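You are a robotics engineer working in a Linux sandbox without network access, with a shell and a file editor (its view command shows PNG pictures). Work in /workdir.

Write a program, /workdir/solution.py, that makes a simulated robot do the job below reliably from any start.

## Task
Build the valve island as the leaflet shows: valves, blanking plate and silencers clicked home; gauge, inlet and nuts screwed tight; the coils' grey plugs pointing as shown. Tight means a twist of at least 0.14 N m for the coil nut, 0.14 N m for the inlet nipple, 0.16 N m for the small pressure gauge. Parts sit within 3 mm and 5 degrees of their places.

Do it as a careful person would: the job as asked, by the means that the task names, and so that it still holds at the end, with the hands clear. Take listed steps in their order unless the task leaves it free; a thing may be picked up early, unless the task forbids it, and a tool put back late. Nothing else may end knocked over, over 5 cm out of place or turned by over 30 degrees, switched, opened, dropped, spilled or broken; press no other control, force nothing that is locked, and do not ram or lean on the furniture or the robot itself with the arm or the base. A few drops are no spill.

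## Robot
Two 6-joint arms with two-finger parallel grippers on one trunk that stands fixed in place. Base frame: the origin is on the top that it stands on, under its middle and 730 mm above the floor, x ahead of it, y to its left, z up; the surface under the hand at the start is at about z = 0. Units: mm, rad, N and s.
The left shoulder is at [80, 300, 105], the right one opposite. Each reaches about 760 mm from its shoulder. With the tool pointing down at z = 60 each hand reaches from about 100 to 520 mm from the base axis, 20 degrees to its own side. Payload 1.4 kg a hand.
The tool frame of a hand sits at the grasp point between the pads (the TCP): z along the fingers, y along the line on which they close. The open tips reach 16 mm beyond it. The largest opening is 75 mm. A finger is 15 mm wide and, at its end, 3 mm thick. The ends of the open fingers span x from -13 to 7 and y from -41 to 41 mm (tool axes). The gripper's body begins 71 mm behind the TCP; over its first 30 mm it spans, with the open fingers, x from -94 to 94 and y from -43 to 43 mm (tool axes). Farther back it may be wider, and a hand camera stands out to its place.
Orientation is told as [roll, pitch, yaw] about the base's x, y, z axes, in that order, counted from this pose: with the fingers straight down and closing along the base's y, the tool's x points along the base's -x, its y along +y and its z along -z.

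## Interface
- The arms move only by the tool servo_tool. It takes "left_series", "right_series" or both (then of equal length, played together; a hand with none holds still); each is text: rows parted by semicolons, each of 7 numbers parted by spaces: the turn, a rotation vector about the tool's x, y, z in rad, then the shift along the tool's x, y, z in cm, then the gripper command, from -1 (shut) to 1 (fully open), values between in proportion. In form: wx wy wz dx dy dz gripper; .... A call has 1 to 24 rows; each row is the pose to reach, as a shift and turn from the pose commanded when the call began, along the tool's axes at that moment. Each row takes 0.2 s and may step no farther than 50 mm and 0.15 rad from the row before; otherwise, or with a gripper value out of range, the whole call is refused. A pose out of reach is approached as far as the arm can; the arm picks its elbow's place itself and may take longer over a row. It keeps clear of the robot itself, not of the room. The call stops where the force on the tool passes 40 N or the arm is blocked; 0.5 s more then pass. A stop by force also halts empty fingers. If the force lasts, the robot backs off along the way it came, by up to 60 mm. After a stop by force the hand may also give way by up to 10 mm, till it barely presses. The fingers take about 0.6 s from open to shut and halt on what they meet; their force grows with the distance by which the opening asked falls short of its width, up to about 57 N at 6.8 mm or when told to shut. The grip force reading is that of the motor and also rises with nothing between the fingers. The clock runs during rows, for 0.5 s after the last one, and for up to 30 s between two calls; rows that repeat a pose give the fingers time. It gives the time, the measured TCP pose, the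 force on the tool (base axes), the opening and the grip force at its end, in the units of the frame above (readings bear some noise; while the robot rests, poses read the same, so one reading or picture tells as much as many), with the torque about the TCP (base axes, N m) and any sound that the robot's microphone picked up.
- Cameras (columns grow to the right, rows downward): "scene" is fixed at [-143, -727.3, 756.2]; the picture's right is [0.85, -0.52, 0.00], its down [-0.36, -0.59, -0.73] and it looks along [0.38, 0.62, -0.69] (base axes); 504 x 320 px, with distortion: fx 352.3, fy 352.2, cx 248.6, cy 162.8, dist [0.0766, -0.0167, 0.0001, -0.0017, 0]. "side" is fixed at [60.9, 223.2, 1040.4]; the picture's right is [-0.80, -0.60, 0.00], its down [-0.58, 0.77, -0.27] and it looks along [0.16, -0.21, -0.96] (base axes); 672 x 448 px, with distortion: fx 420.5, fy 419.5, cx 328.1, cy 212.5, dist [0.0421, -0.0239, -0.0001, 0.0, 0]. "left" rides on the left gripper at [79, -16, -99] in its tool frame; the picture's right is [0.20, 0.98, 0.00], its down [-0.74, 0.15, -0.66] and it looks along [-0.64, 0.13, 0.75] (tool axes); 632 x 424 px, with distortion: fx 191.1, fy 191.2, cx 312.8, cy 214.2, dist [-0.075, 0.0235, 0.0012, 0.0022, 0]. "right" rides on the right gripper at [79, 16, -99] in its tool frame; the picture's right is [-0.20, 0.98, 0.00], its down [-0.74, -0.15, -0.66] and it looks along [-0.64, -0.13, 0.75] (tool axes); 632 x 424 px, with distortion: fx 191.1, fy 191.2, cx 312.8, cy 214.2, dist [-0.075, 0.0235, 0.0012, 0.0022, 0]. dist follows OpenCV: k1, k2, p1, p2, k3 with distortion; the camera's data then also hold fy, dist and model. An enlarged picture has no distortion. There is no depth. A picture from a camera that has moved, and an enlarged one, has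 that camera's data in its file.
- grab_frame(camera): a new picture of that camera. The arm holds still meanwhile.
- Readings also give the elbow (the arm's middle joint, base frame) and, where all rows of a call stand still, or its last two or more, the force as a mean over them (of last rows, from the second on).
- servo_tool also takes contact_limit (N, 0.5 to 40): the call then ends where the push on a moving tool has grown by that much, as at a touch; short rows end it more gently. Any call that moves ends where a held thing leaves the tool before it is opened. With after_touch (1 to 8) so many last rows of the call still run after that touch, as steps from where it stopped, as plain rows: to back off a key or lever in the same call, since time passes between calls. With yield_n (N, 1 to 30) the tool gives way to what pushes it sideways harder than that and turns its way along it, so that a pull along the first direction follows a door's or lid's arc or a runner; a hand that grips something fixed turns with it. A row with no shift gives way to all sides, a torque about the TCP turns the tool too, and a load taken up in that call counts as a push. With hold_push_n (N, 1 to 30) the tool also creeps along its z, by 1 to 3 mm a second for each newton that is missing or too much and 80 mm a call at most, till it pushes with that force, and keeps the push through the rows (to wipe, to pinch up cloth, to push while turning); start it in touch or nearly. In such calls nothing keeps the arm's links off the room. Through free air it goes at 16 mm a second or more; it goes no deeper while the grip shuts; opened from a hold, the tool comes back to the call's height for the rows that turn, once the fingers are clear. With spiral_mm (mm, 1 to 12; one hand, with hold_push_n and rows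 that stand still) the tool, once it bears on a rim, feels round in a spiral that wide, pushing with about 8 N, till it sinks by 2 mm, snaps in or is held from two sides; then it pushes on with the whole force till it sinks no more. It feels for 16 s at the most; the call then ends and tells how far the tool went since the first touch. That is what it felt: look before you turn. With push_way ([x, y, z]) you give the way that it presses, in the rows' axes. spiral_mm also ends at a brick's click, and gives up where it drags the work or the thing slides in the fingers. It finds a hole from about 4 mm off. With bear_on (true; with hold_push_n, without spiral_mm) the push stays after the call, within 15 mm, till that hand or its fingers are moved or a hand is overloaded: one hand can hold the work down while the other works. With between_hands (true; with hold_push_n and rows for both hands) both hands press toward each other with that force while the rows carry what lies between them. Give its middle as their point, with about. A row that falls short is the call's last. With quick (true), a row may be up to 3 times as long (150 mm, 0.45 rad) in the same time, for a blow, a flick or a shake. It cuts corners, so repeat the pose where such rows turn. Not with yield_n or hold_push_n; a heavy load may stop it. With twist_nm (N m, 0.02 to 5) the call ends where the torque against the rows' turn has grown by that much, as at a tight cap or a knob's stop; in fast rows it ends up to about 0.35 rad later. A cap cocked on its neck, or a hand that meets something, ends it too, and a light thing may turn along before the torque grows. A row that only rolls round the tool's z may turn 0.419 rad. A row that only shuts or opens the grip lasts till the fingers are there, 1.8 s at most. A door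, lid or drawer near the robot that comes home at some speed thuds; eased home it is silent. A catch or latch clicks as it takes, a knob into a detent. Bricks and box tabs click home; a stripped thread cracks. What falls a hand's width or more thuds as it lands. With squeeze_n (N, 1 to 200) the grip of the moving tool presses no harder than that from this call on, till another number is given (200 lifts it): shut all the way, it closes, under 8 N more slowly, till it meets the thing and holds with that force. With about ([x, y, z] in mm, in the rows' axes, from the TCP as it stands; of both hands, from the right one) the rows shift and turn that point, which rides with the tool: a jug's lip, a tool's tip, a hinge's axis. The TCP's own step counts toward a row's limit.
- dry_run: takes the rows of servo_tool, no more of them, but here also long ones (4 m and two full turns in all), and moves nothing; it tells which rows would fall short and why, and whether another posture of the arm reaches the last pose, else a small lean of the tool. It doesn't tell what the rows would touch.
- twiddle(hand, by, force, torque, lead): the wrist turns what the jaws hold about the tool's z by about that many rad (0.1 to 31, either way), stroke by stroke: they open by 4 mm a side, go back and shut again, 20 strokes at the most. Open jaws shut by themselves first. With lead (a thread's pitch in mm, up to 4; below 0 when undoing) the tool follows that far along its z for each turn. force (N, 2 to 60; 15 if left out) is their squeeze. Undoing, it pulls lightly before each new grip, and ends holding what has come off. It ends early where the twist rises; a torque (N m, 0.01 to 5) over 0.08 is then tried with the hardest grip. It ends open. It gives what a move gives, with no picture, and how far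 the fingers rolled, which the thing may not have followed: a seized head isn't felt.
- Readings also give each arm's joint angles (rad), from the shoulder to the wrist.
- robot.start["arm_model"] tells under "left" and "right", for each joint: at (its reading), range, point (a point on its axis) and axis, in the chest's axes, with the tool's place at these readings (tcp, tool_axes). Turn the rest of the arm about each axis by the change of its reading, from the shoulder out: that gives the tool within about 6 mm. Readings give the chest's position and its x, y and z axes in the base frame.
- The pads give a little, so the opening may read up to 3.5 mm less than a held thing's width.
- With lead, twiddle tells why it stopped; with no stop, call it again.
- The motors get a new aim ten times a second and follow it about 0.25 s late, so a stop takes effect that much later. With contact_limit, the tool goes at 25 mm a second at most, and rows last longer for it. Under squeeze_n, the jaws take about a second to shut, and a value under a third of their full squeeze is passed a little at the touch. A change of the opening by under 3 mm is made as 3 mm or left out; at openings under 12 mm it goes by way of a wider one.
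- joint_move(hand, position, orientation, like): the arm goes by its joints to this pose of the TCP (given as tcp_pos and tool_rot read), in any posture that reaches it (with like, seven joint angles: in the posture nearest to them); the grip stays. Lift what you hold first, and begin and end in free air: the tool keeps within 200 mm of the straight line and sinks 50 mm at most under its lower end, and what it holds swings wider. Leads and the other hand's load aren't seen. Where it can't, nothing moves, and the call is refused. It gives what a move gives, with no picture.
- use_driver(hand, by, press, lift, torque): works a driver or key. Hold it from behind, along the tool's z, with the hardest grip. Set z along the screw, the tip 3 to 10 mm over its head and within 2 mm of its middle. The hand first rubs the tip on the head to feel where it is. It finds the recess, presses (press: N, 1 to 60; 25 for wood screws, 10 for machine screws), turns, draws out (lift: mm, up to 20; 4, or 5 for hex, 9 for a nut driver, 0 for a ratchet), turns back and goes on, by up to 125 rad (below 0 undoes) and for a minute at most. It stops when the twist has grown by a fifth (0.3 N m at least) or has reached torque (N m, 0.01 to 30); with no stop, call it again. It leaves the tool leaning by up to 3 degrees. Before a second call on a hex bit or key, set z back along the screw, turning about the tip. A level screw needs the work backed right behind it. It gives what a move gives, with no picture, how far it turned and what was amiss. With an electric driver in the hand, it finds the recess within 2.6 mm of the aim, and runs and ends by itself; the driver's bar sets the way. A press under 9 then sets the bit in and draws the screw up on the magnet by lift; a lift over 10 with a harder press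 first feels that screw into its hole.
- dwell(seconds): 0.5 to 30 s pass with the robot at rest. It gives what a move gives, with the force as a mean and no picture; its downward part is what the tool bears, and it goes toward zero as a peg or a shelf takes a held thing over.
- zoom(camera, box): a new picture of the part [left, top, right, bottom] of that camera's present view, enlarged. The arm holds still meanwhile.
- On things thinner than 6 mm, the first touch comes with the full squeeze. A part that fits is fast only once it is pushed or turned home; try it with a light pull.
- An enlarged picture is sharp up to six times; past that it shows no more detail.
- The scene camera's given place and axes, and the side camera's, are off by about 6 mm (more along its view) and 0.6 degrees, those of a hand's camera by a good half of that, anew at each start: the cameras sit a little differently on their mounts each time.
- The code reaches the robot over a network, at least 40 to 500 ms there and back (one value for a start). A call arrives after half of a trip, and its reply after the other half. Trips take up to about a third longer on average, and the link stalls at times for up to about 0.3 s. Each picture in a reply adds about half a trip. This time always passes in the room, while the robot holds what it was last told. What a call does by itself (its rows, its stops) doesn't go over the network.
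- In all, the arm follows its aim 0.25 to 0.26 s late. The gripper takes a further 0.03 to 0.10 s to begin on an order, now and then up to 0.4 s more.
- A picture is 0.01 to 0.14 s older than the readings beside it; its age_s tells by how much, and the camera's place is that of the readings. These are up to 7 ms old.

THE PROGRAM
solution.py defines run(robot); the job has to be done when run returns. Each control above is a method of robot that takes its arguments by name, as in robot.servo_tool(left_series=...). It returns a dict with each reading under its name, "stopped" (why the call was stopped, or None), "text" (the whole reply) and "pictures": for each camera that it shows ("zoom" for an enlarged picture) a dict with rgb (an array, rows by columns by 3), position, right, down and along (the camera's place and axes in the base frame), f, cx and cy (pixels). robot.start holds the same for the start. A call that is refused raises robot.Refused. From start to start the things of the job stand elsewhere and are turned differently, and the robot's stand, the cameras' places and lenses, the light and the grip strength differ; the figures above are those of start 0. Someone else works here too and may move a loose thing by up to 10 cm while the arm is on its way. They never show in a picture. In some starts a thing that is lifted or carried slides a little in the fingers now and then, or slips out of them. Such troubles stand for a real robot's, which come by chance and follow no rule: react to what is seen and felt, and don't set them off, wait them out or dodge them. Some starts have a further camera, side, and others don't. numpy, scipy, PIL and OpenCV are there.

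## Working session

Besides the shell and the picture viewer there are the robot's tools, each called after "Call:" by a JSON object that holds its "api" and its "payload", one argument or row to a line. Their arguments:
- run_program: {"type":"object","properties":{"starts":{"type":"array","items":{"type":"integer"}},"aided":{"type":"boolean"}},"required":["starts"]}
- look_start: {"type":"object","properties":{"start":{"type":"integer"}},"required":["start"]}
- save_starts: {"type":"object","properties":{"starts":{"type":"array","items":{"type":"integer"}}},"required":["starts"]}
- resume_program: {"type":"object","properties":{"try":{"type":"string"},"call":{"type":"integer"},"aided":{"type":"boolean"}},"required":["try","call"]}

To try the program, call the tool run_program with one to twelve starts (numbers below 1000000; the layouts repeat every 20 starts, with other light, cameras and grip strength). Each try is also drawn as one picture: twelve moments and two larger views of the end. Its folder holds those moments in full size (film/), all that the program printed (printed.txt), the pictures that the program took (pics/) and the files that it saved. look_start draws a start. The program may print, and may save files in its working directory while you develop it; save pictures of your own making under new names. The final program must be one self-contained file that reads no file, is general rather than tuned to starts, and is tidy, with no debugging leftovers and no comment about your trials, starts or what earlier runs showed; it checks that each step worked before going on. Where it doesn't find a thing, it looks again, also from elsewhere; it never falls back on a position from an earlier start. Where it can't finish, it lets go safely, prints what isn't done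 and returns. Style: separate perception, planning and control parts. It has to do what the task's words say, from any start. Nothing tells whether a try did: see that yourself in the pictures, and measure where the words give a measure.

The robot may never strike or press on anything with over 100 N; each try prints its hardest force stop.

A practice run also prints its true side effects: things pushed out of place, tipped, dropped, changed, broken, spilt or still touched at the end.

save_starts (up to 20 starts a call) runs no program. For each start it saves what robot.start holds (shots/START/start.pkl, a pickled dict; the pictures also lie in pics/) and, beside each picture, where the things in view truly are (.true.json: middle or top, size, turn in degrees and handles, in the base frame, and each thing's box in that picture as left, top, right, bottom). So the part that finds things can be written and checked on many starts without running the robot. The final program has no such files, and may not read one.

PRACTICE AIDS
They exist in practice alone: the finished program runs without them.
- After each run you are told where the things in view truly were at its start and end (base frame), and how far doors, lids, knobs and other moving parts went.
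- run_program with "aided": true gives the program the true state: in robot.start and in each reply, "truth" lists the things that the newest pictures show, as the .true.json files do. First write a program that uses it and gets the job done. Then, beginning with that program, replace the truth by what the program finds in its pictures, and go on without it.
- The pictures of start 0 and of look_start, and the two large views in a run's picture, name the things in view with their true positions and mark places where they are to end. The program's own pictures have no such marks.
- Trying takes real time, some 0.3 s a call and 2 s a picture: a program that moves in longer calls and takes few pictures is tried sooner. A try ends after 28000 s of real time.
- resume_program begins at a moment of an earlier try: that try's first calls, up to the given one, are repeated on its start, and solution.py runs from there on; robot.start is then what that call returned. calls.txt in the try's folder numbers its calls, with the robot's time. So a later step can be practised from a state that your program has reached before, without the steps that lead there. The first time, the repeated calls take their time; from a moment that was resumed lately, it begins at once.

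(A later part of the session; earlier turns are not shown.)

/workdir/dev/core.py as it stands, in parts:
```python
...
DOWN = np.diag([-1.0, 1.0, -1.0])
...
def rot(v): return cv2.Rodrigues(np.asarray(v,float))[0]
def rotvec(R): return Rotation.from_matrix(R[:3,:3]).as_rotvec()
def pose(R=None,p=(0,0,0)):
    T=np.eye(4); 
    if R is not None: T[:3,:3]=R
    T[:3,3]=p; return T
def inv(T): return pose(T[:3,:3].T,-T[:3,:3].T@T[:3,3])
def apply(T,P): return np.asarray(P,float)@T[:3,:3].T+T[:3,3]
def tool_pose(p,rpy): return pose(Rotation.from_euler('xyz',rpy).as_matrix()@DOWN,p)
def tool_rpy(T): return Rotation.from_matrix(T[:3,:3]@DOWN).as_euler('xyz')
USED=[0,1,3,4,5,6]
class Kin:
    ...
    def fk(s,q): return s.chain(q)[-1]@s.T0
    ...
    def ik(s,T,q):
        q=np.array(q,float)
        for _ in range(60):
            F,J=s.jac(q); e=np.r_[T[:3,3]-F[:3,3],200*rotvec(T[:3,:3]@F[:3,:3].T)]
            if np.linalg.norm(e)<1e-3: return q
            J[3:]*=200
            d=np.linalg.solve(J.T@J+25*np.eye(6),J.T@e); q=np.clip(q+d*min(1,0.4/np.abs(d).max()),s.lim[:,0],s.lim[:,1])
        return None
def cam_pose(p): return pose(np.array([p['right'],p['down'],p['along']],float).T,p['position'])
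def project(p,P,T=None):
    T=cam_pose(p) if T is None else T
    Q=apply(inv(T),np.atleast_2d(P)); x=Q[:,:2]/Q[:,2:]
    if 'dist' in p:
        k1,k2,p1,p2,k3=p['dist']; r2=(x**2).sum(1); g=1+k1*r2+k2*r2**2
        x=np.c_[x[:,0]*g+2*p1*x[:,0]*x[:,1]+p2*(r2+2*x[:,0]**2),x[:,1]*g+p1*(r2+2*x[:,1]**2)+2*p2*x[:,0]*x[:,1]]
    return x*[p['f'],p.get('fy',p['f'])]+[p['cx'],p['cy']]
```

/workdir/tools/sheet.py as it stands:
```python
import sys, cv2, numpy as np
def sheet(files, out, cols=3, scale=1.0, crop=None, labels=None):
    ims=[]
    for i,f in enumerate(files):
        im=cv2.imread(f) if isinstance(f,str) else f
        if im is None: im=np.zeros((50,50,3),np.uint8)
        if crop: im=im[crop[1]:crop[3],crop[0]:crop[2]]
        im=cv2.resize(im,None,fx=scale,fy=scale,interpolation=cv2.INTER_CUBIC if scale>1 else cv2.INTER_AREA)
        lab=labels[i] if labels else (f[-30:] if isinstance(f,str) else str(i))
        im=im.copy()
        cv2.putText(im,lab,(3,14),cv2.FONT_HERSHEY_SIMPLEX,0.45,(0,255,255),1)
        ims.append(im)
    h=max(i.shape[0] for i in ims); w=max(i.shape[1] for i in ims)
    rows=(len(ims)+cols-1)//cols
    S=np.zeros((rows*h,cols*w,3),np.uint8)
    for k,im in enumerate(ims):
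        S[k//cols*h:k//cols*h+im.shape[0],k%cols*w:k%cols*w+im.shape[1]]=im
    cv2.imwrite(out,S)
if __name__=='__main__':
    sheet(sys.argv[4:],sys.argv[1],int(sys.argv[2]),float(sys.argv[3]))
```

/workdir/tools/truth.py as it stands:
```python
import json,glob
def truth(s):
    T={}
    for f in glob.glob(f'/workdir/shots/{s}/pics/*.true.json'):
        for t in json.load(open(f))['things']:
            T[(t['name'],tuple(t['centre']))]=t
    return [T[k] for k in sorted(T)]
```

Call:
{"api": "run_program", "payload": {
  "starts": [26,35,27],
  "aided": true
}}

```text
start 26: the program ran to its end; ended at 124 s after 123 calls; force stops 0; side effects: none; picture: runs/006_start26/film.png
truly, at the start (base frame, mm): valve manifold middle [259.0, -1.0, 20.0], turned -170.0 degrees; solenoid coil middle [321.0, 268.0, 23.0], turned -71.0 degrees; solenoid coil middle [341.0, 172.0, 23.0], turned -128.0 degrees; solenoid coil middle [434.0, 161.0, 23.0], turned 84.0 degrees; blue valve middle [270.0, 195.0, 43.0], turned -90.0 degrees; coil nut middle [206.0, -308.0, 15.0], turned 112.0 degrees; red valve middle [277.0, 388.0, 22.0], turned 90.0 degrees; green valve middle [235.0, 261.0, 22.0], turned 109.0 degrees; coil nut middle [279.0, -480.0, 15.0], turned -116.0 degrees; blanking plate middle [331.0, -234.0, 13.0], turned -98.0 degrees; silencer middle [315.0, -352.0, 17.0], turned 64.0 degrees; silencer middle [443.0, -358.0, 8.0], turned -18.0 degrees; inlet nipple middle [425.0, -276.0, 19.0], turned 65.0 degrees; small pressure gauge middle [292.0, -414.0, 27.0], turned 53.0 degrees; valve board middle [315.0, 265.0, 10.0], turned -90.0 degrees; fittings board middle [292.0, -378.0, 13.0], turned -91.0 degrees
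truly, at the end (base frame, mm): valve manifold middle [259.0, -1.0, 20.0], turned -170.0 degrees; solenoid coil middle [321.0, 268.0, 23.0], turned -71.0 degrees; solenoid coil middle [341.0, 172.0, 23.0], turned -128.0 degrees; solenoid coil middle [434.0, 161.0, 23.0], turned 84.0 degrees; blue valve middle [270.0, 195.0, 43.0], turned -90.0 degrees; coil nut middle [206.0, -308.0, 15.0], turned 112.0 degrees; red valve middle [277.0, 388.0, 22.0], turned 90.0 degrees; coil nut middle [247.0, -207.0, 6.0], turned -162.0 degrees; green valve middle [235.0, 261.0, 22.0], turned 109.0 degrees; coil nut middle [279.0, -480.0, 15.0], turned -116.0 degrees; blanking plate middle [331.0, -234.0, 13.0], turned -98.0 degrees; silencer middle [315.0, -352.0, 17.0], turned 64.0 degrees; silencer middle [443.0, -358.0, 8.0], turned -18.0 degrees; inlet nipple middle [425.0, -276.0, 19.0], turned 65.0 degrees; small pressure gauge middle [292.0, -414.0, 27.0], turned 53.0 degrees; valve board middle [315.0, 265.0, 10.0], turned -90.0 degrees

start 35: the program ran to its end; ended at 98 s after 111 calls; force stops 0; side effects: none; picture: runs/006_start35/film.png
truly, at the start (base frame, mm): valve manifold middle [289.0, 45.0, 20.0], turned -9.0 degrees; solenoid coil middle [416.0, 412.0, 23.0], turned 146.0 degrees; solenoid coil middle [395.0, 267.0, 23.0], turned 134.0 degrees; solenoid coil middle [330.0, 286.0, 23.0], turned -171.0 degrees; blue valve middle [263.0, 246.0, 22.0], turned -114.0 degrees; coil nut middle [235.0, -139.0, 15.0], turned -100.0 degrees; red valve middle [275.0, 457.0, 22.0], turned 153.0 degrees; coil nut middle [268.0, -186.0, 15.0], turned -150.0 degrees; green valve middle [252.0, 335.0, 22.0], turned 89.0 degrees; coil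 nut middle [452.0, -146.0, 11.0], turned 151.0 degrees; blanking plate middle [270.0, -335.0, 17.0], turned -90.0 degrees; silencer middle [303.0, -283.0, 17.0], turned 53.0 degrees; silencer middle [253.0, -277.0, 17.0], turned 11.0 degrees; inlet nipple middle [422.0, -266.0, 19.0], turned 160.0 degrees; small pressure gauge middle [288.0, -413.0, 20.0], turned -4.0 degrees; fittings board middle [315.0, -255.0, 13.0], turned -90.0 degrees
truly, at the end (base frame, mm): valve manifold middle [289.0, 45.0, 20.0], turned -9.0 degrees; solenoid coil middle [416.0, 412.0, 23.0], turned 146.0 degrees; solenoid coil middle [395.0, 267.0, 23.0], turned 134.0 degrees; solenoid coil middle [330.0, 286.0, 23.0], turned -171.0 degrees; blue valve middle [263.0, 246.0, 22.0], turned -114.0 degrees; coil nut middle [235.0, -139.0, 15.0], turned -100.0 degrees; red valve middle [275.0, 457.0, 22.0], turned 153.0 degrees; coil nut middle [268.0, -186.0, 15.0], turned -150.0 degrees; green valve middle [252.0, 335.0, 22.0], turned 89.0 degrees; coil nut middle [452.0, -146.0, 11.0], turned 151.0 degrees; blanking plate middle [270.0, -335.0, 17.0], turned -90.0 degrees; silencer middle [303.0, -283.0, 17.0], turned 53.0 degrees; silencer middle [253.0, -277.0, 17.0], turned 11.0 degrees; inlet nipple middle [422.0, -266.0, 19.0], turned 160.0 degrees; small pressure gauge middle [288.0, -413.0, 20.0], turned -4.0 degrees; fittings board middle [315.0, -255.0, 13.0], turned -90.0 degrees

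start 27: the program ran to its end; ended at 99 s after 126 calls; force stops 0; side effects: none; picture: runs/006_start27/film.png
truly, at the start (base frame, mm): valve manifold middle [284.0, 45.0, 20.0], turned -13.0 degrees; solenoid coil middle [438.0, 242.0, 23.0], turned -5.0 degrees; solenoid coil middle [369.0, 482.0, 16.0], turned 76.0 degrees; solenoid coil middle [513.0, 221.0, 12.0], turned -96.0 degrees; blue valve middle [320.0, 245.0, 43.0], turned -90.0 degrees; coil nut middle [310.0, -189.0, 15.0], turned 83.0 degrees; red valve middle [260.0, 438.0, 22.0], turned 116.0 degrees; coil nut middle [310.0, -152.0, 6.0], turned 71.0 degrees; green valve middle [320.0, 315.0, 43.0], turned -90.0 degrees; coil nut middle [339.0, -320.0, 15.0], turned -94.0 degrees; blanking plate middle [331.0, -451.0, 13.0], turned -95.0 degrees; silencer middle [490.0, -306.0, 17.0], turned 177.0 degrees; silencer middle [377.0, -319.0, 17.0], turned 5.0 degrees; inlet nipple middle [386.0, -380.0, 19.0], turned 151.0 degrees; small pressure gauge middle [504.0, -425.0, 18.0], turned 41.0 degrees; fittings board middle [365.0, -305.0, 13.0], turned -90.0 degrees
truly, at the end (base frame, mm): valve manifold middle [284.0, 45.0, 20.0], turned -13.0 degrees; solenoid coil middle [438.0, 242.0, 23.0], turned -5.0 degrees; solenoid coil middle [369.0, 482.0, 16.0], turned 76.0 degrees; solenoid coil middle [513.0, 221.0, 12.0], turned -96.0 degrees; blue valve middle [320.0, 245.0, 43.0], turned -90.0 degrees; coil nut middle [310.0, -189.0, 15.0], turned 83.0 degrees; red valve middle [260.0, 438.0, 22.0], turned 116.0 degrees; coil nut middle [310.0, -152.0, 6.0], turned 71.0 degrees; green valve middle [320.0, 315.0, 43.0], turned -90.0 degrees; coil nut middle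 [339.0, -320.0, 15.0], turned -94.0 degrees; blanking plate middle [331.0, -451.0, 13.0], turned -95.0 degrees; silencer middle [490.0, -306.0, 17.0], turned 177.0 degrees; silencer middle [377.0, -319.0, 17.0], turned 5.0 degrees; inlet nipple middle [386.0, -380.0, 19.0], turned 151.0 degrees; small pressure gauge middle [504.0, -425.0, 18.0], turned 41.0 degrees; valve board middle [365.0, 315.0, 10.0], turned -90.0 degrees
```

```bash
cd /workdir; cat > dev/pl.py <<'E'
import pickle,sys,glob; sys.path[:0]=['tools','dev']
from sheet import sheet
from fit import *
def load(pat='runs/006*/parts.pkl'):
    L=[]
    for f in sorted(glob.glob(pat)):
        for l in pickle.load(open(f,'rb'))['log']:
            l['pic']['rgb']=cv2.imdecode(l['pic']['rgb'],1); l['run']=f; L.append(l)
    return L
E
python3 - <<'E'
import sys; sys.path[:0]=['tools','dev']
from pl import *
L=load(); print(len(L))
def sh(sel,out,cols,sc=1):
    I=[i for i,l in enumerate(L) if sel(l)]; print(I)
    sheet([L[i]['pic']['rgb'][:,100:530,::-1] for i in I],out,cols,sc,labels=[str(i) for i in I])
sh(lambda l:'valve' in l['tag'] and '35' not in l['run'],'v/a.png',5,0.9)
E
```

```text
132
[8, 9, 10, 11, 12, 53, 54, 55, 56, 57, 58]
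```

View /workdir/v/a.png

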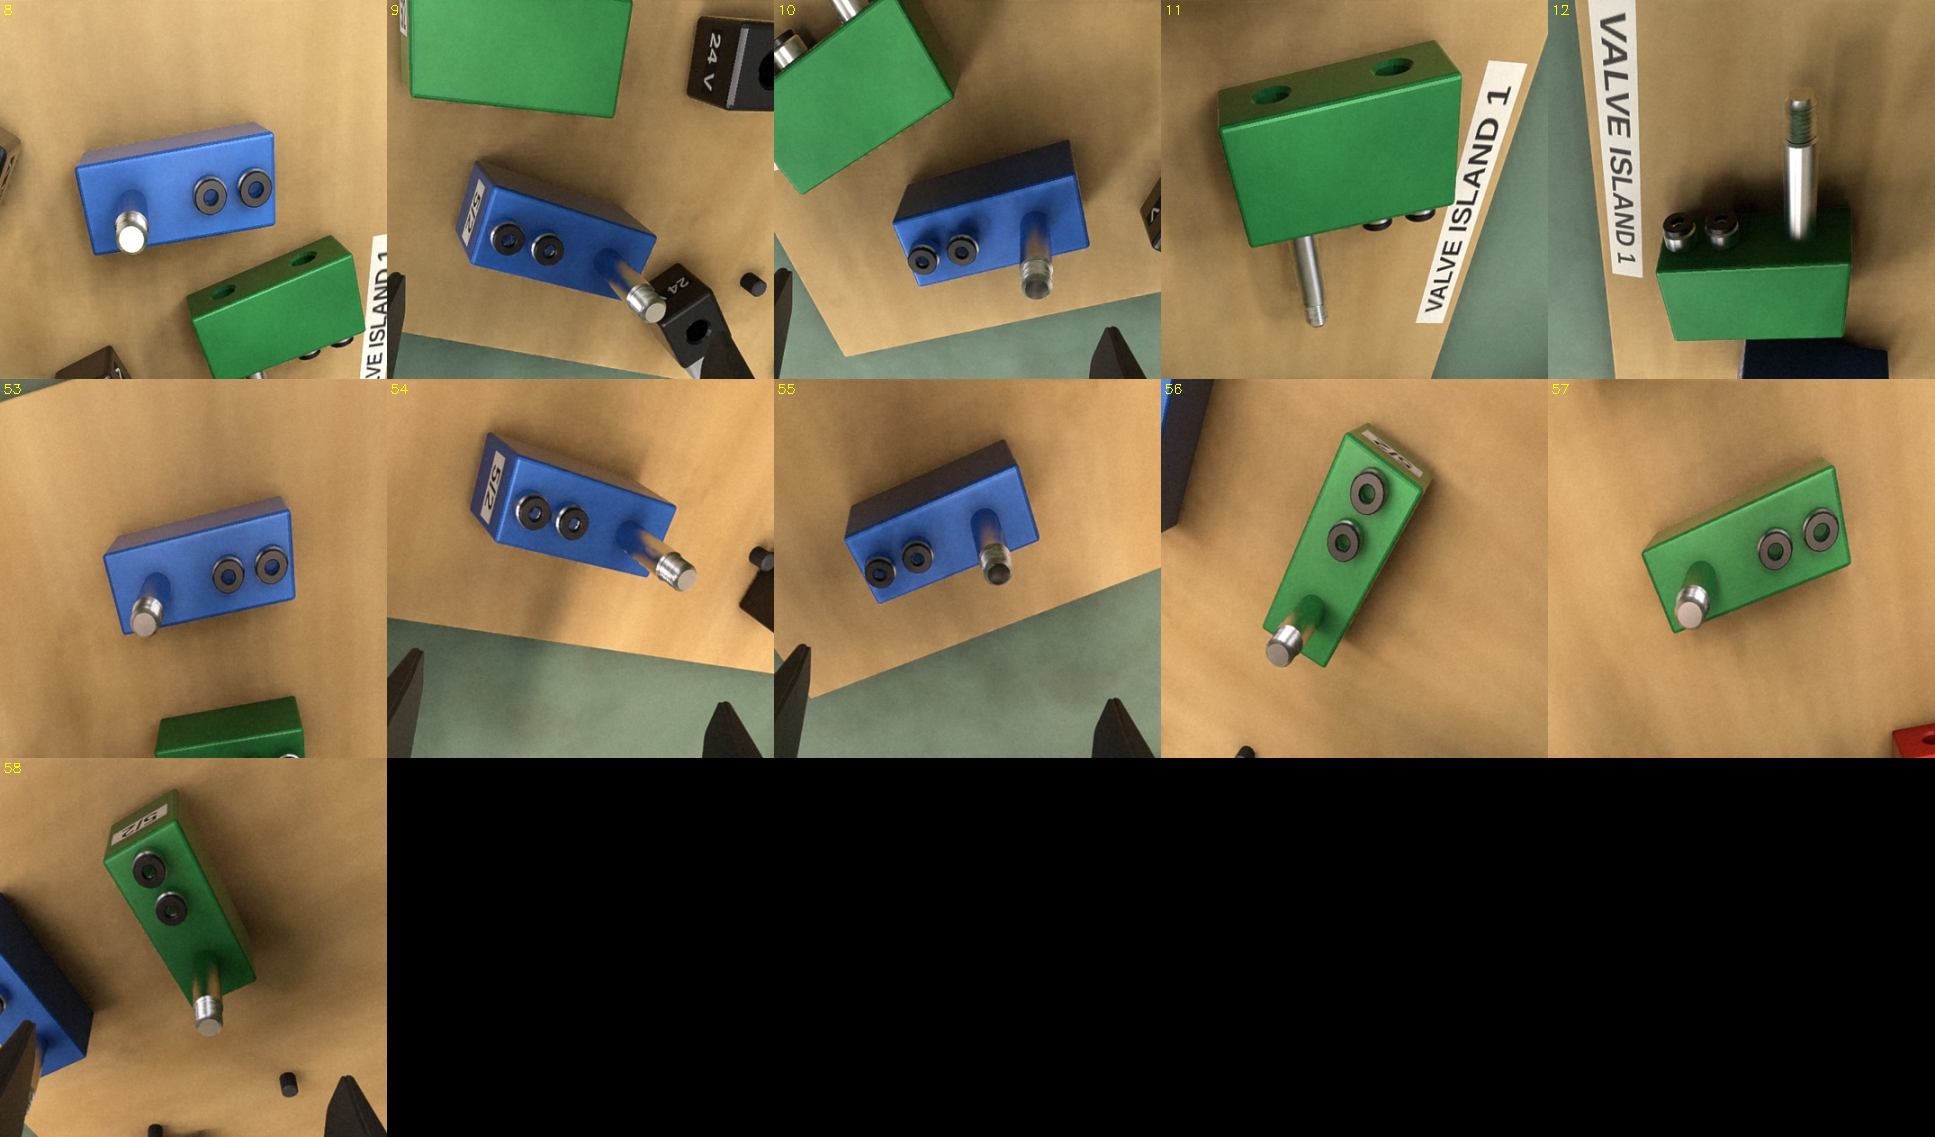

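```bash
cd /workdir; python3 - <<'E'
import sys; sys.path[:0]=['tools','dev']
from pl import *
L=load()
def sh(sel,out,cols,sc=1,n=100,crop=(slice(60,370),slice(160,470))):
    I=[i for i,l in enumerate(L) if sel(l)][:n]
    sheet([L[i]['pic']['rgb'][crop][...,::-1] for i in I],out,cols,sc,labels=[str(i) for i in I])
sh(lambda l:l['tag'] in('solenoid coil','blanking plate','small pressure gauge'),'v/a.png',7,0.9,35)
sh(lambda l:l['tag'] in('silencer','inlet nipple','coil nut') and '27' not in l['run'],'v/b.png',7,0.9,35)
sh(lambda l:l['tag']=='fingers' and '26' in l['run'] and l['hand']=='left','v/c.png',4,0.75,35,(slice(None),slice(None)))
E
```

```text
(no output)
```

View /workdir/v/a.png

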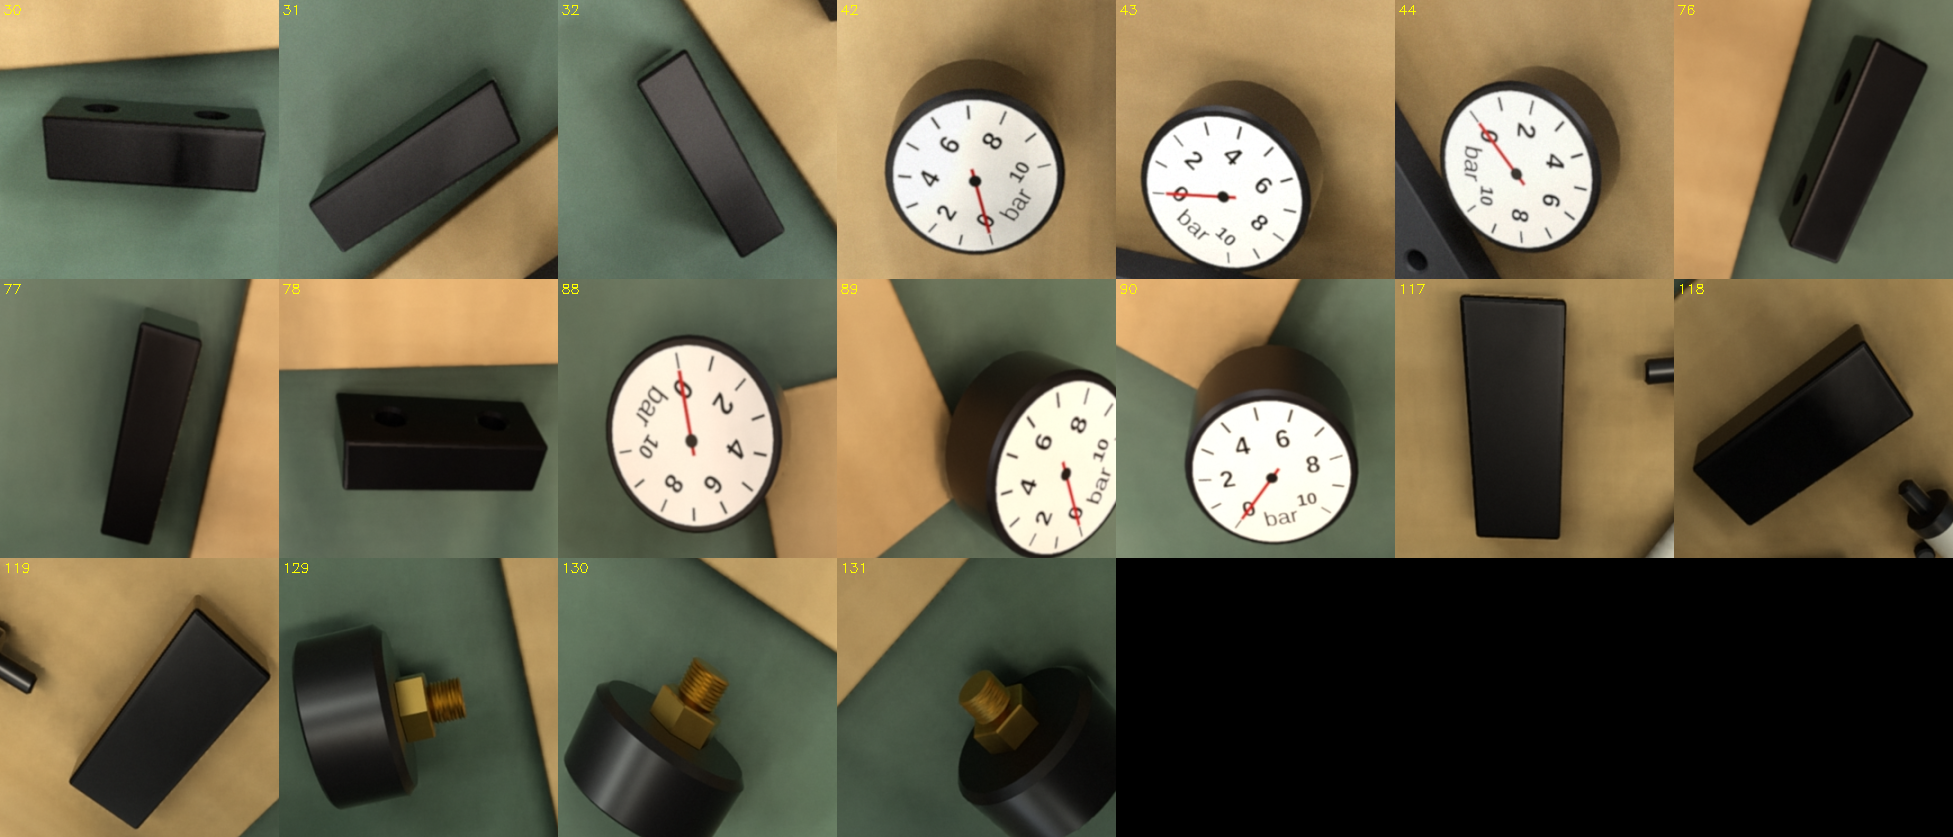

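View /workdir/v/b.png

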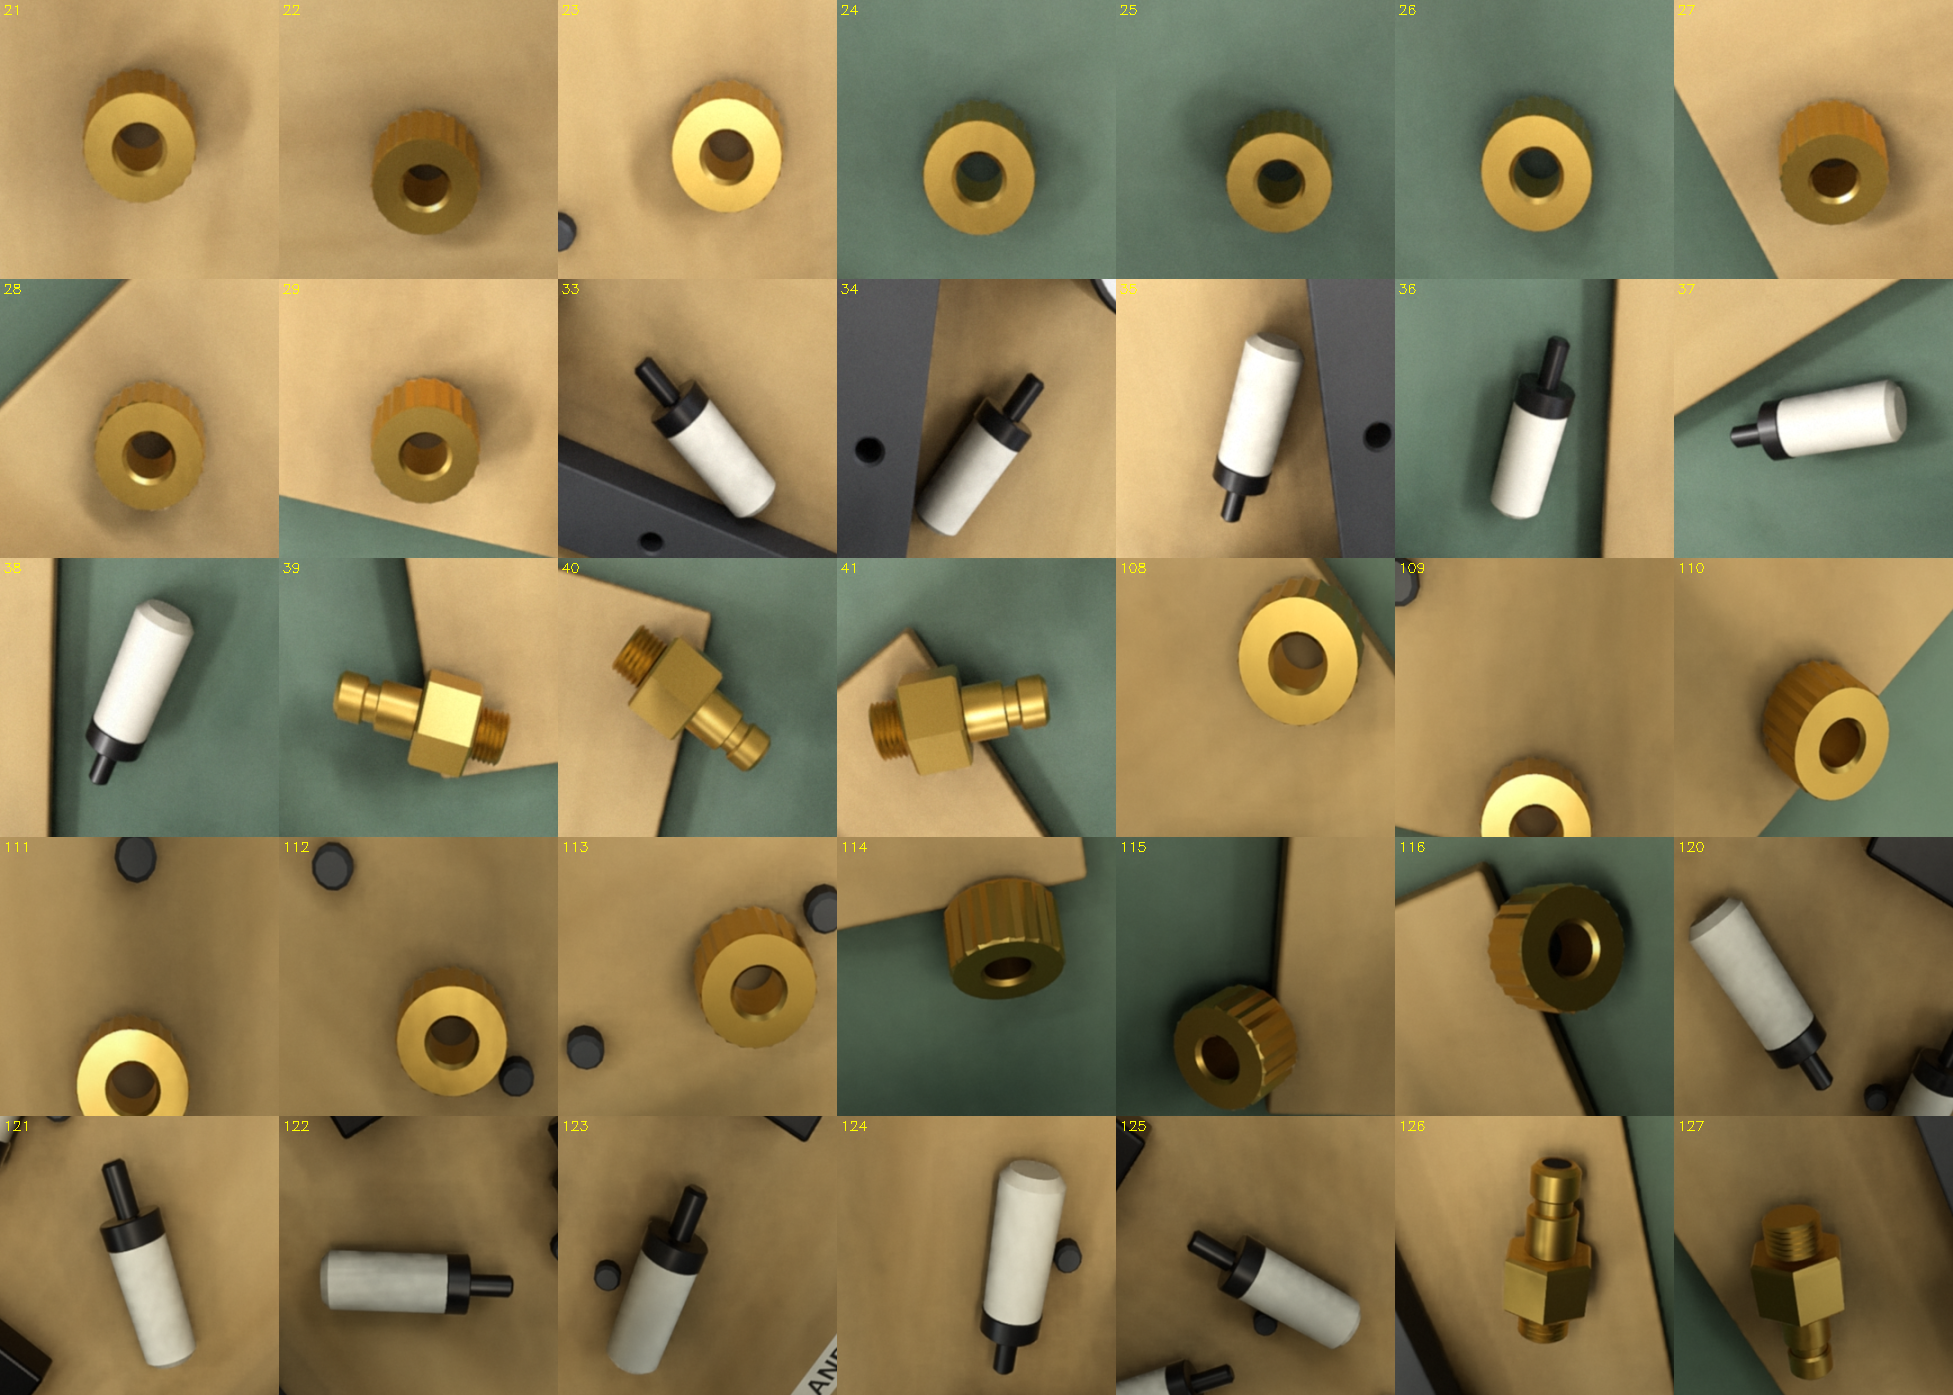

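View /workdir/v/c.png

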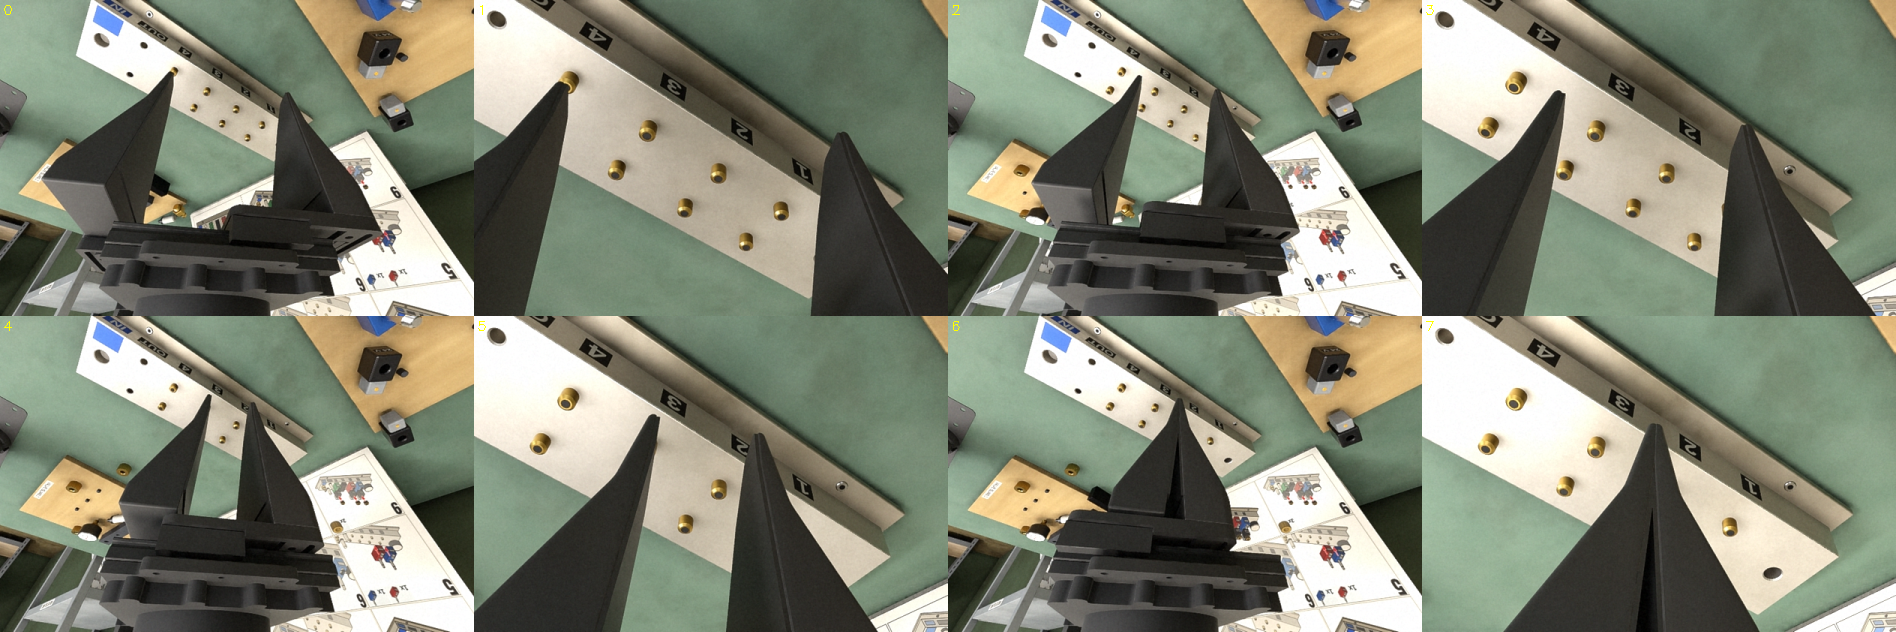

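```bash
cd /workdir; python3 - <<'E'
import sys; sys.path[:0]=['tools','dev']
from truth import truth
from core import *
import pickle
d=pickle.load(open('shots/0/start.pkl','rb'))
K=Kin(d['arm_model']['left'],np.array(d['chest position']))
for z in(10,40,60,80,100,115,130,150):
    out=[]
    for tilt in(-0.3,-0.06,0,0.15,0.3,0.5):
        rs=[r for r in range(60,700,5) if K.ik(pose(rot([0,-tilt,0])@DOWN,[60+r,300,z]),K.q0) is not None]
        out.append((rs[0],rs[-1]) if rs else None)
    print(z,out)
for s in range(20):
    T=truth(s); m=[t for t in T if 'mani' in t['name']][0]; M=pose(rot([0,0,np.radians(m['yaw'])]),m['centre'])
    P=apply(M,[[-122,0,0],[124,0,0],[88,21,0],[88,-21,0]]+[[-75+42*k,15,0] for k in range(4)])
    dl=np.hypot(P[:,0]-60,P[:,1]-300); dr=np.hypot(P[:,0]-60,P[:,1]+300)
    far=max(np.hypot(t['centre'][0]-60,abs(t['centre'][1])-300) for t in T if 'board' not in t['name'] and 'mani' not in t['name'])
    print(s,' '.join('%s:%3d/%3d'%(n,a,b) for n,a,b in zip(['g','in','s','s','1','2','3','4'],dl,dr)),'far part %d'%far)
E
```

```text
10 [(60, 375), (60, 450), (60, 465), (60, 505), (60, 540), (60, 590)]
40 [(60, 355), (60, 435), (60, 455), (60, 495), (60, 530), (60, 585)]
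60 [(60, 335), (60, 420), (60, 440), (60, 485), (60, 525), (60, 575)]
80 [(60, 310), (60, 405), (60, 425), (60, 475), (60, 515), (60, 565)]
100 [(60, 275), (60, 385), (60, 410), (60, 465), (60, 505), (60, 560)]
115 [(75, 240), (60, 370), (60, 395), (60, 450), (60, 495), (60, 550)]
130 [None, (75, 345), (70, 375), (60, 440), (60, 490), (60, 540)]
150 [None, (115, 305), (105, 345), (80, 415), (65, 475), (60, 530)]
0 g:381/229 in:490/369 s:451/356 s:484/328 1:378/257 2:393/275 3:412/298 4:434/325 far part 445
1 g:558/459 in:396/286 s:432/288 s:397/323 1:532/412 2:502/378 3:474/346 4:448/317 far part 461
2 g:362/251 in:511/356 s:470/348 s:499/316 1:369/271 2:393/283 3:419/299 4:447/321 far part 393
3 g:332/498 in:482/284 s:469/325 s:441/300 1:366/460 2:387/423 3:412/386 4:439/351 far part 442
4 g:432/428 in:207/423 s:249/394 s:228/435 1:392/402 2:353/395 3:314/392 4:277/394 far part 356
5 g:360/467 in:391/236 s:396/260 s:357/278 1:368/418 2:367/377 3:371/337 4:380/297 far part 372
6 g:424/452 in:331/287 s:356/287 s:314/323 1:409/405 2:388/372 3:371/342 4:358/314 far part 398
7 g:250/386 in:446/468 s:404/467 s:424/431 1:271/406 2:303/415 3:338/428 4:374/444 far part 461
8 g:360/312 in:522/475 s:481/460 s:508/434 1:372/348 2:398/372 3:426/399 4:457/429 far part 495
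9 g:280/367 in:443/507 s:401/497 s:427/467 1:290/399 2:316/419 3:344/442 4:376/468 far part 456
10 g:457/347 in:226/395 s:268/359 s:250/397 1:416/328 2:376/330 3:337/338 4:298/350 far part 406
11 g:562/492 in:433/280 s:465/296 s:426/321 1:543/443 2:518/405 3:495/367 4:475/330 far part 476
12 g:516/412 in:273/413 s:313/384 s:305/424 1:472/386 2:430/380 3:389/379 4:348/382 far part 473
13 g:518/330 in:413/193 s:441/180 s:401/220 1:503/284 2:481/252 3:462/224 4:446/201 far part 367
14 g:530/399 in:305/493 s:326/455 s:347/490 1:480/393 2:441/405 3:401/421 4:363/440 far part 435
15 g:259/379 in:445/479 s:404/475 s:426/440 1:277/403 2:307/415 3:340/431 4:375/450 far part 421
16 g:455/496 in:317/331 s:349/331 s:311/367 1:432/449 2:405/417 3:380/387 4:359/359 far part 391
17 g:309/348 in:545/354 s:505/363 s:515/322 1:348/351 2:389/345 3:429/344 4:470/349 far part 451
18 g:513/419 in:376/262 s:408/259 s:370/296 1:491/372 2:465/340 3:441/310 4:419/284 far part 480
19 g:425/415 in:531/178 s:527/220 s:492/205 1:451/372 2:465/332 3:482/291 4:502/252 far part 466
```

```bash
cd /workdir; cat > dev/rig.py <<'E'
from core import *
import pickle
class A:
    def __init__(s,robot,hand):
        S=robot.start; s.r=robot; s.h=hand; s.K=Kin(S['arm_model'][hand],np.array(S['chest position'])); s.take(S); s.cmd=s.T.copy(); s.g=1
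        s.pic=S['pictures'][hand]; s.X=inv(s.T)@cam_pose(s.pic)
    def take(s,r):
        s.last={k:v for k,v in r.items() if k not in('truth','text','pictures')}; s.T=tool_pose(r[s.h+'_tcp_pos'],r[s.h+'_tool_rot']); s.q=np.array(r[s.h+'_joint angles'])[USED]; return r
    def jm(s,T):
        r=s.take(s.r.joint_move(hand=s.h,position=[float(x) for x in T[:3,3]],orientation=[float(x) for x in tool_rpy(T)])); s.cmd=T.copy(); return r
    def rows(s,Ts,g=None,**k):
        if g is not None: s.g=g
        txt=';'.join(' '.join('%.5f'%x for x in [*rotvec(inv(s.cmd)@T),*((inv(s.cmd)@T)[:3,3]/10),s.g]) for T in Ts)
        r=s.take(s.r.servo_tool(**{s.h+'_series':txt},**k)); s.cmd=Ts[-1].copy() if not r['stopped'] else s.T.copy(); return r
    def line(s,T,v=15,g=None,hold=0,**k):
        E=inv(s.cmd)@T; w=rotvec(E); n=int(max(1,np.ceil(np.linalg.norm(E[:3,3])/v),np.ceil(np.linalg.norm(w)/0.14)))
        return s.rows([s.cmd@pose(rot(w*t),E[:3,3]*t) for t in np.arange(1,n+1)/n]+[T]*hold,g,**k)
    def zoom(s,box):
        z=s.r.zoom(camera=s.h,box=[int(x) for x in box])['pictures']['zoom']; z['rgb']=cv2.imencode('.png',z['rgb'])[1]; return z
def down(p,yaw=0,tilt=(0,0)): return pose(rot([*tilt,0])@rot([0,0,yaw])@DOWN,p)
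E
cat > solution.py <<'E'
import sys; sys.path.insert(0,'/workdir/dev')
from rig import *
def run(robot):
    S=robot.start; L,R=A(robot,'left'),A(robot,'right'); rng=np.random.default_rng(1); log=[]; pics=[]
    # coils
    for t in S['truth']:
        if t['name']!='solenoid coil': continue
        c=np.array(t['centre']); n=0; yaws=[]
        for trial in range(500):
            yaw=rng.uniform(-3.1,3.1)
            if any(abs((yaw-y+np.pi)%(2*np.pi)-np.pi)<0.7 for y in yaws): continue
            Rr=rot([*rng.normal(0,0.3,2),0])@rot([0,0,yaw])@DOWN; T=pose(Rr,c-Rr@[rng.uniform(-20,30),0,90]); C=T@L.X
            if T[2,3]<105 or T[0,3]>450 or C[0,3]>470 or C[2,3]<130 or L.K.ik(T,L.K.q0) is None: continue
            L.jm(T); uv=project(L.pic,c,C)[0]; h=50/np.linalg.norm(c-C[:3,3])*191
            pics.append(dict(hand='left',tag=t['name'],r=L.last,pic=L.zoom([uv[0]-h,max(0,uv[1]-h),uv[0]+h,uv[1]+h]),truth=t)); n+=1; yaws.append(yaw)
            if n>=4: break
    # right gripper seen by the left camera
    L.jm(down([270,120,150],-np.pi/2))
    for roll in(0,np.pi/2,np.pi/4,-np.pi/2):
        T=pose(rot([1.2,0,0])@rot([0,0,np.pi/2+roll])@DOWN,[270,110,75])
        T[:3,3]=[270,70,85]
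        L.jm(down([270,150,160],-np.pi/2+0.2))
        try: R.jm(T)
        except robot.Refused as e: print(e); continue
        pics.append(dict(hand='left',tag='gripper',r=R.last,pic=L.zoom([150,40,480,260])))
        for cam in('scene',):
            p=S['pictures'][cam]; uv=project(p,apply(T,[0,0,-70]))[0]
            z=robot.zoom(camera=cam,box=[int(uv[0]-45),int(uv[1]-40),int(uv[0]+45),int(uv[1]+40)])['pictures']['zoom']; z['rgb']=cv2.imencode('.png',z['rgb'])[1]
            pics.append(dict(hand=cam,tag='gripper',r=R.last,pic=z))
    R.jm(down([300,-300,150]))
    man=S['truth'][0]; M=pose(rot([0,0,np.radians(man['yaw'])]),[*man['centre'][:2],0])
    T0=down([270,-40,100],-np.pi/2+0.3); L.jm(T0)
    def rec(tag): log.append(dict(tag=tag,cmd=L.cmd.copy(),r=L.last,pic=L.zoom([90,0,540,260])))
    rec('first'); L.take(robot.dwell(seconds=1)); rec('rest'); L.take(robot.dwell(seconds=5)); rec('rest')
    q0=L.K.ik(T0,L.q)
    for sg in(1,-1):
        for i in range(8):
            q0=q0+sg*0.004; L.rows([L.K.fk(q0)]); rec('ramp')
    for i in range(16):
        q=q0+rng.normal(0,0.015,6); amp=np.array([.006,.016,.015,.011,.011,.009])
        if i%2: L.rows([L.K.fk(q+amp*a) for a in(1,1,-.85,-.85,.7,.7,-.55,-.55,.4,.4,-.25,-.25,0)]); rec('dither')
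        else: L.rows([L.K.fk(q)]); rec('step')
    pickle.dump(dict(log=log,start=S),open('fine.pkl','wb')); pickle.dump(dict(log=pics,start=S),open('parts.pkl','wb'))
    # grip the manifold
    yaw=np.radians(man['yaw'])+np.pi
    G=down(apply(M,[-12,0,33]),yaw); U=G.copy(); U[2,3]=80
    L.jm(U); pics=[L.zoom([150,40,480,260])]; cv2.imwrite('g0.png',cv2.imdecode(pics[0]['rgb'],1)[...,::-1])
E
```

```text
(no output)
```

Call:
{"api": "run_program", "payload": {
  "starts": [26],
  "aided": true
}}

```text
start 26: the program crashed; ended at 37 s after 41 calls; force stops 1, the hardest at 40 N; side effects: none; picture: runs/007_start26/film.png
truly, at the start (base frame, mm): valve manifold middle [259.0, -1.0, 20.0], turned -170.0 degrees; solenoid coil middle [321.0, 268.0, 23.0], turned -71.0 degrees; solenoid coil middle [341.0, 172.0, 23.0], turned -128.0 degrees; solenoid coil middle [434.0, 161.0, 23.0], turned 84.0 degrees; blue valve middle [270.0, 195.0, 43.0], turned -90.0 degrees; coil nut middle [206.0, -308.0, 15.0], turned 112.0 degrees; red valve middle [277.0, 388.0, 22.0], turned 90.0 degrees; green valve middle [235.0, 261.0, 22.0], turned 109.0 degrees; coil nut middle [279.0, -480.0, 15.0], turned -116.0 degrees; blanking plate middle [331.0, -234.0, 13.0], turned -98.0 degrees; silencer middle [315.0, -352.0, 17.0], turned 64.0 degrees; silencer middle [443.0, -358.0, 8.0], turned -18.0 degrees; inlet nipple middle [425.0, -276.0, 19.0], turned 65.0 degrees; small pressure gauge middle [292.0, -414.0, 27.0], turned 53.0 degrees; valve board middle [315.0, 265.0, 10.0], turned -90.0 degrees; fittings board middle [292.0, -378.0, 13.0], turned -91.0 degrees
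truly, at the end (base frame, mm): valve manifold middle [259.0, -1.0, 20.0], turned -171.0 degrees; solenoid coil middle [321.0, 268.0, 23.0], turned -71.0 degrees; solenoid coil middle [341.0, 172.0, 23.0], turned -128.0 degrees; solenoid coil middle [434.0, 161.0, 23.0], turned 84.0 degrees; blue valve middle [270.0, 195.0, 43.0], turned -90.0 degrees; coil nut middle [206.0, -308.0, 15.0], turned 112.0 degrees; red valve middle [277.0, 388.0, 22.0], turned 90.0 degrees; coil nut middle [247.0, -207.0, 6.0], turned -162.0 degrees; green valve middle [235.0, 261.0, 22.0], turned 109.0 degrees; coil nut middle [279.0, -480.0, 15.0], turned -116.0 degrees; blanking plate middle [331.0, -234.0, 13.0], turned -98.0 degrees; silencer middle [315.0, -352.0, 17.0], turned 64.0 degrees; silencer middle [443.0, -358.0, 8.0], turned -18.0 degrees; inlet nipple middle [425.0, -276.0, 19.0], turned 65.0 degrees; small pressure gauge middle [292.0, -414.0, 27.0], turned 53.0 degrees; valve board middle [315.0, 265.0, 10.0], turned -90.0 degrees
it found no way there; nothing moved
Traceback (most recent call last):
  File "solution.py", line 32, in run
    T0=down([270,-40,100],-np.pi/2+0.3); L.jm(T0)
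                                         ~~~~^^^^
  File "/workdir/dev/rig.py", line 10, in jm
    r=s.take(s.r.joint_move(hand=s.h,position=[float(x) for x in T[:3,3]],orientation=[float(x) for x in tool_rpy(T)])); s.cmd=T.copy(); return r
             ~~~~~~~~~~~~~~^^^^^^^^^^^^^^^^^^^^^^^^^^^^^^^^^^^^^^^^^^^^^^^^^^^^^^^^^^^^^^^^^^^^^^^^^^^^^^^^^^^^^^^^^^^
Refused: it found no way there; nothing moved
```

```bash
cd /workdir; cat runs/007*/printed.txt; tail -1 runs/007*/calls.txt; python3 - <<'E'
import sys; sys.path[:0]=['tools','dev']
from pl import *
L=load('runs/007*/parts.pkl')
def sh(sel,out,cols,sc=1,n=100,crop=(slice(60,370),slice(160,470))):
    I=[i for i,l in enumerate(L) if sel(l)][:n]
    sheet([L[i]['pic']['rgb'][crop][...,::-1] for i in I],out,cols,sc,labels=[str(i) for i in I])
sh(lambda l:l['tag'] in('solenoid coil'),'v/a.png',6,1,35)
sh(lambda l:l['tag']=='gripper','v/c.png',4,0.8,35,(slice(None),slice(None)))
E
```

```text
it found no way there; nothing moved
Traceback (most recent call last):
  File "solution.py", line 32, in run
    T0=down([270,-40,100],-np.pi/2+0.3); L.jm(T0)
                                         ~~~~^^^^
  File "/workdir/dev/rig.py", line 10, in jm
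    r=s.take(s.r.joint_move(hand=s.h,position=[float(x) for x in T[:3,3]],orientation=[float(x) for x in tool_rpy(T)])); s.cmd=T.copy(); return r
             ~~~~~~~~~~~~~~^^^^^^^^^^^^^^^^^^^^^^^^^^^^^^^^^^^^^^^^^^^^^^^^^^^^^^^^^^^^^^^^^^^^^^^^^^^^^^^^^^^^^^^^^^^
Refused: it found no way there; nothing moved
39 36.8 s joint_moveTraceback (most recent call last):
  File "<stdin>", line 7, in <module>
  File "<stdin>", line 6, in sh
  File "/workdir/tools/sheet.py", line 13, in sheet
    h=max(i.shape[0] for i in ims); w=max(i.shape[1] for i in ims)
ValueError: max() iterable argument is empty
```

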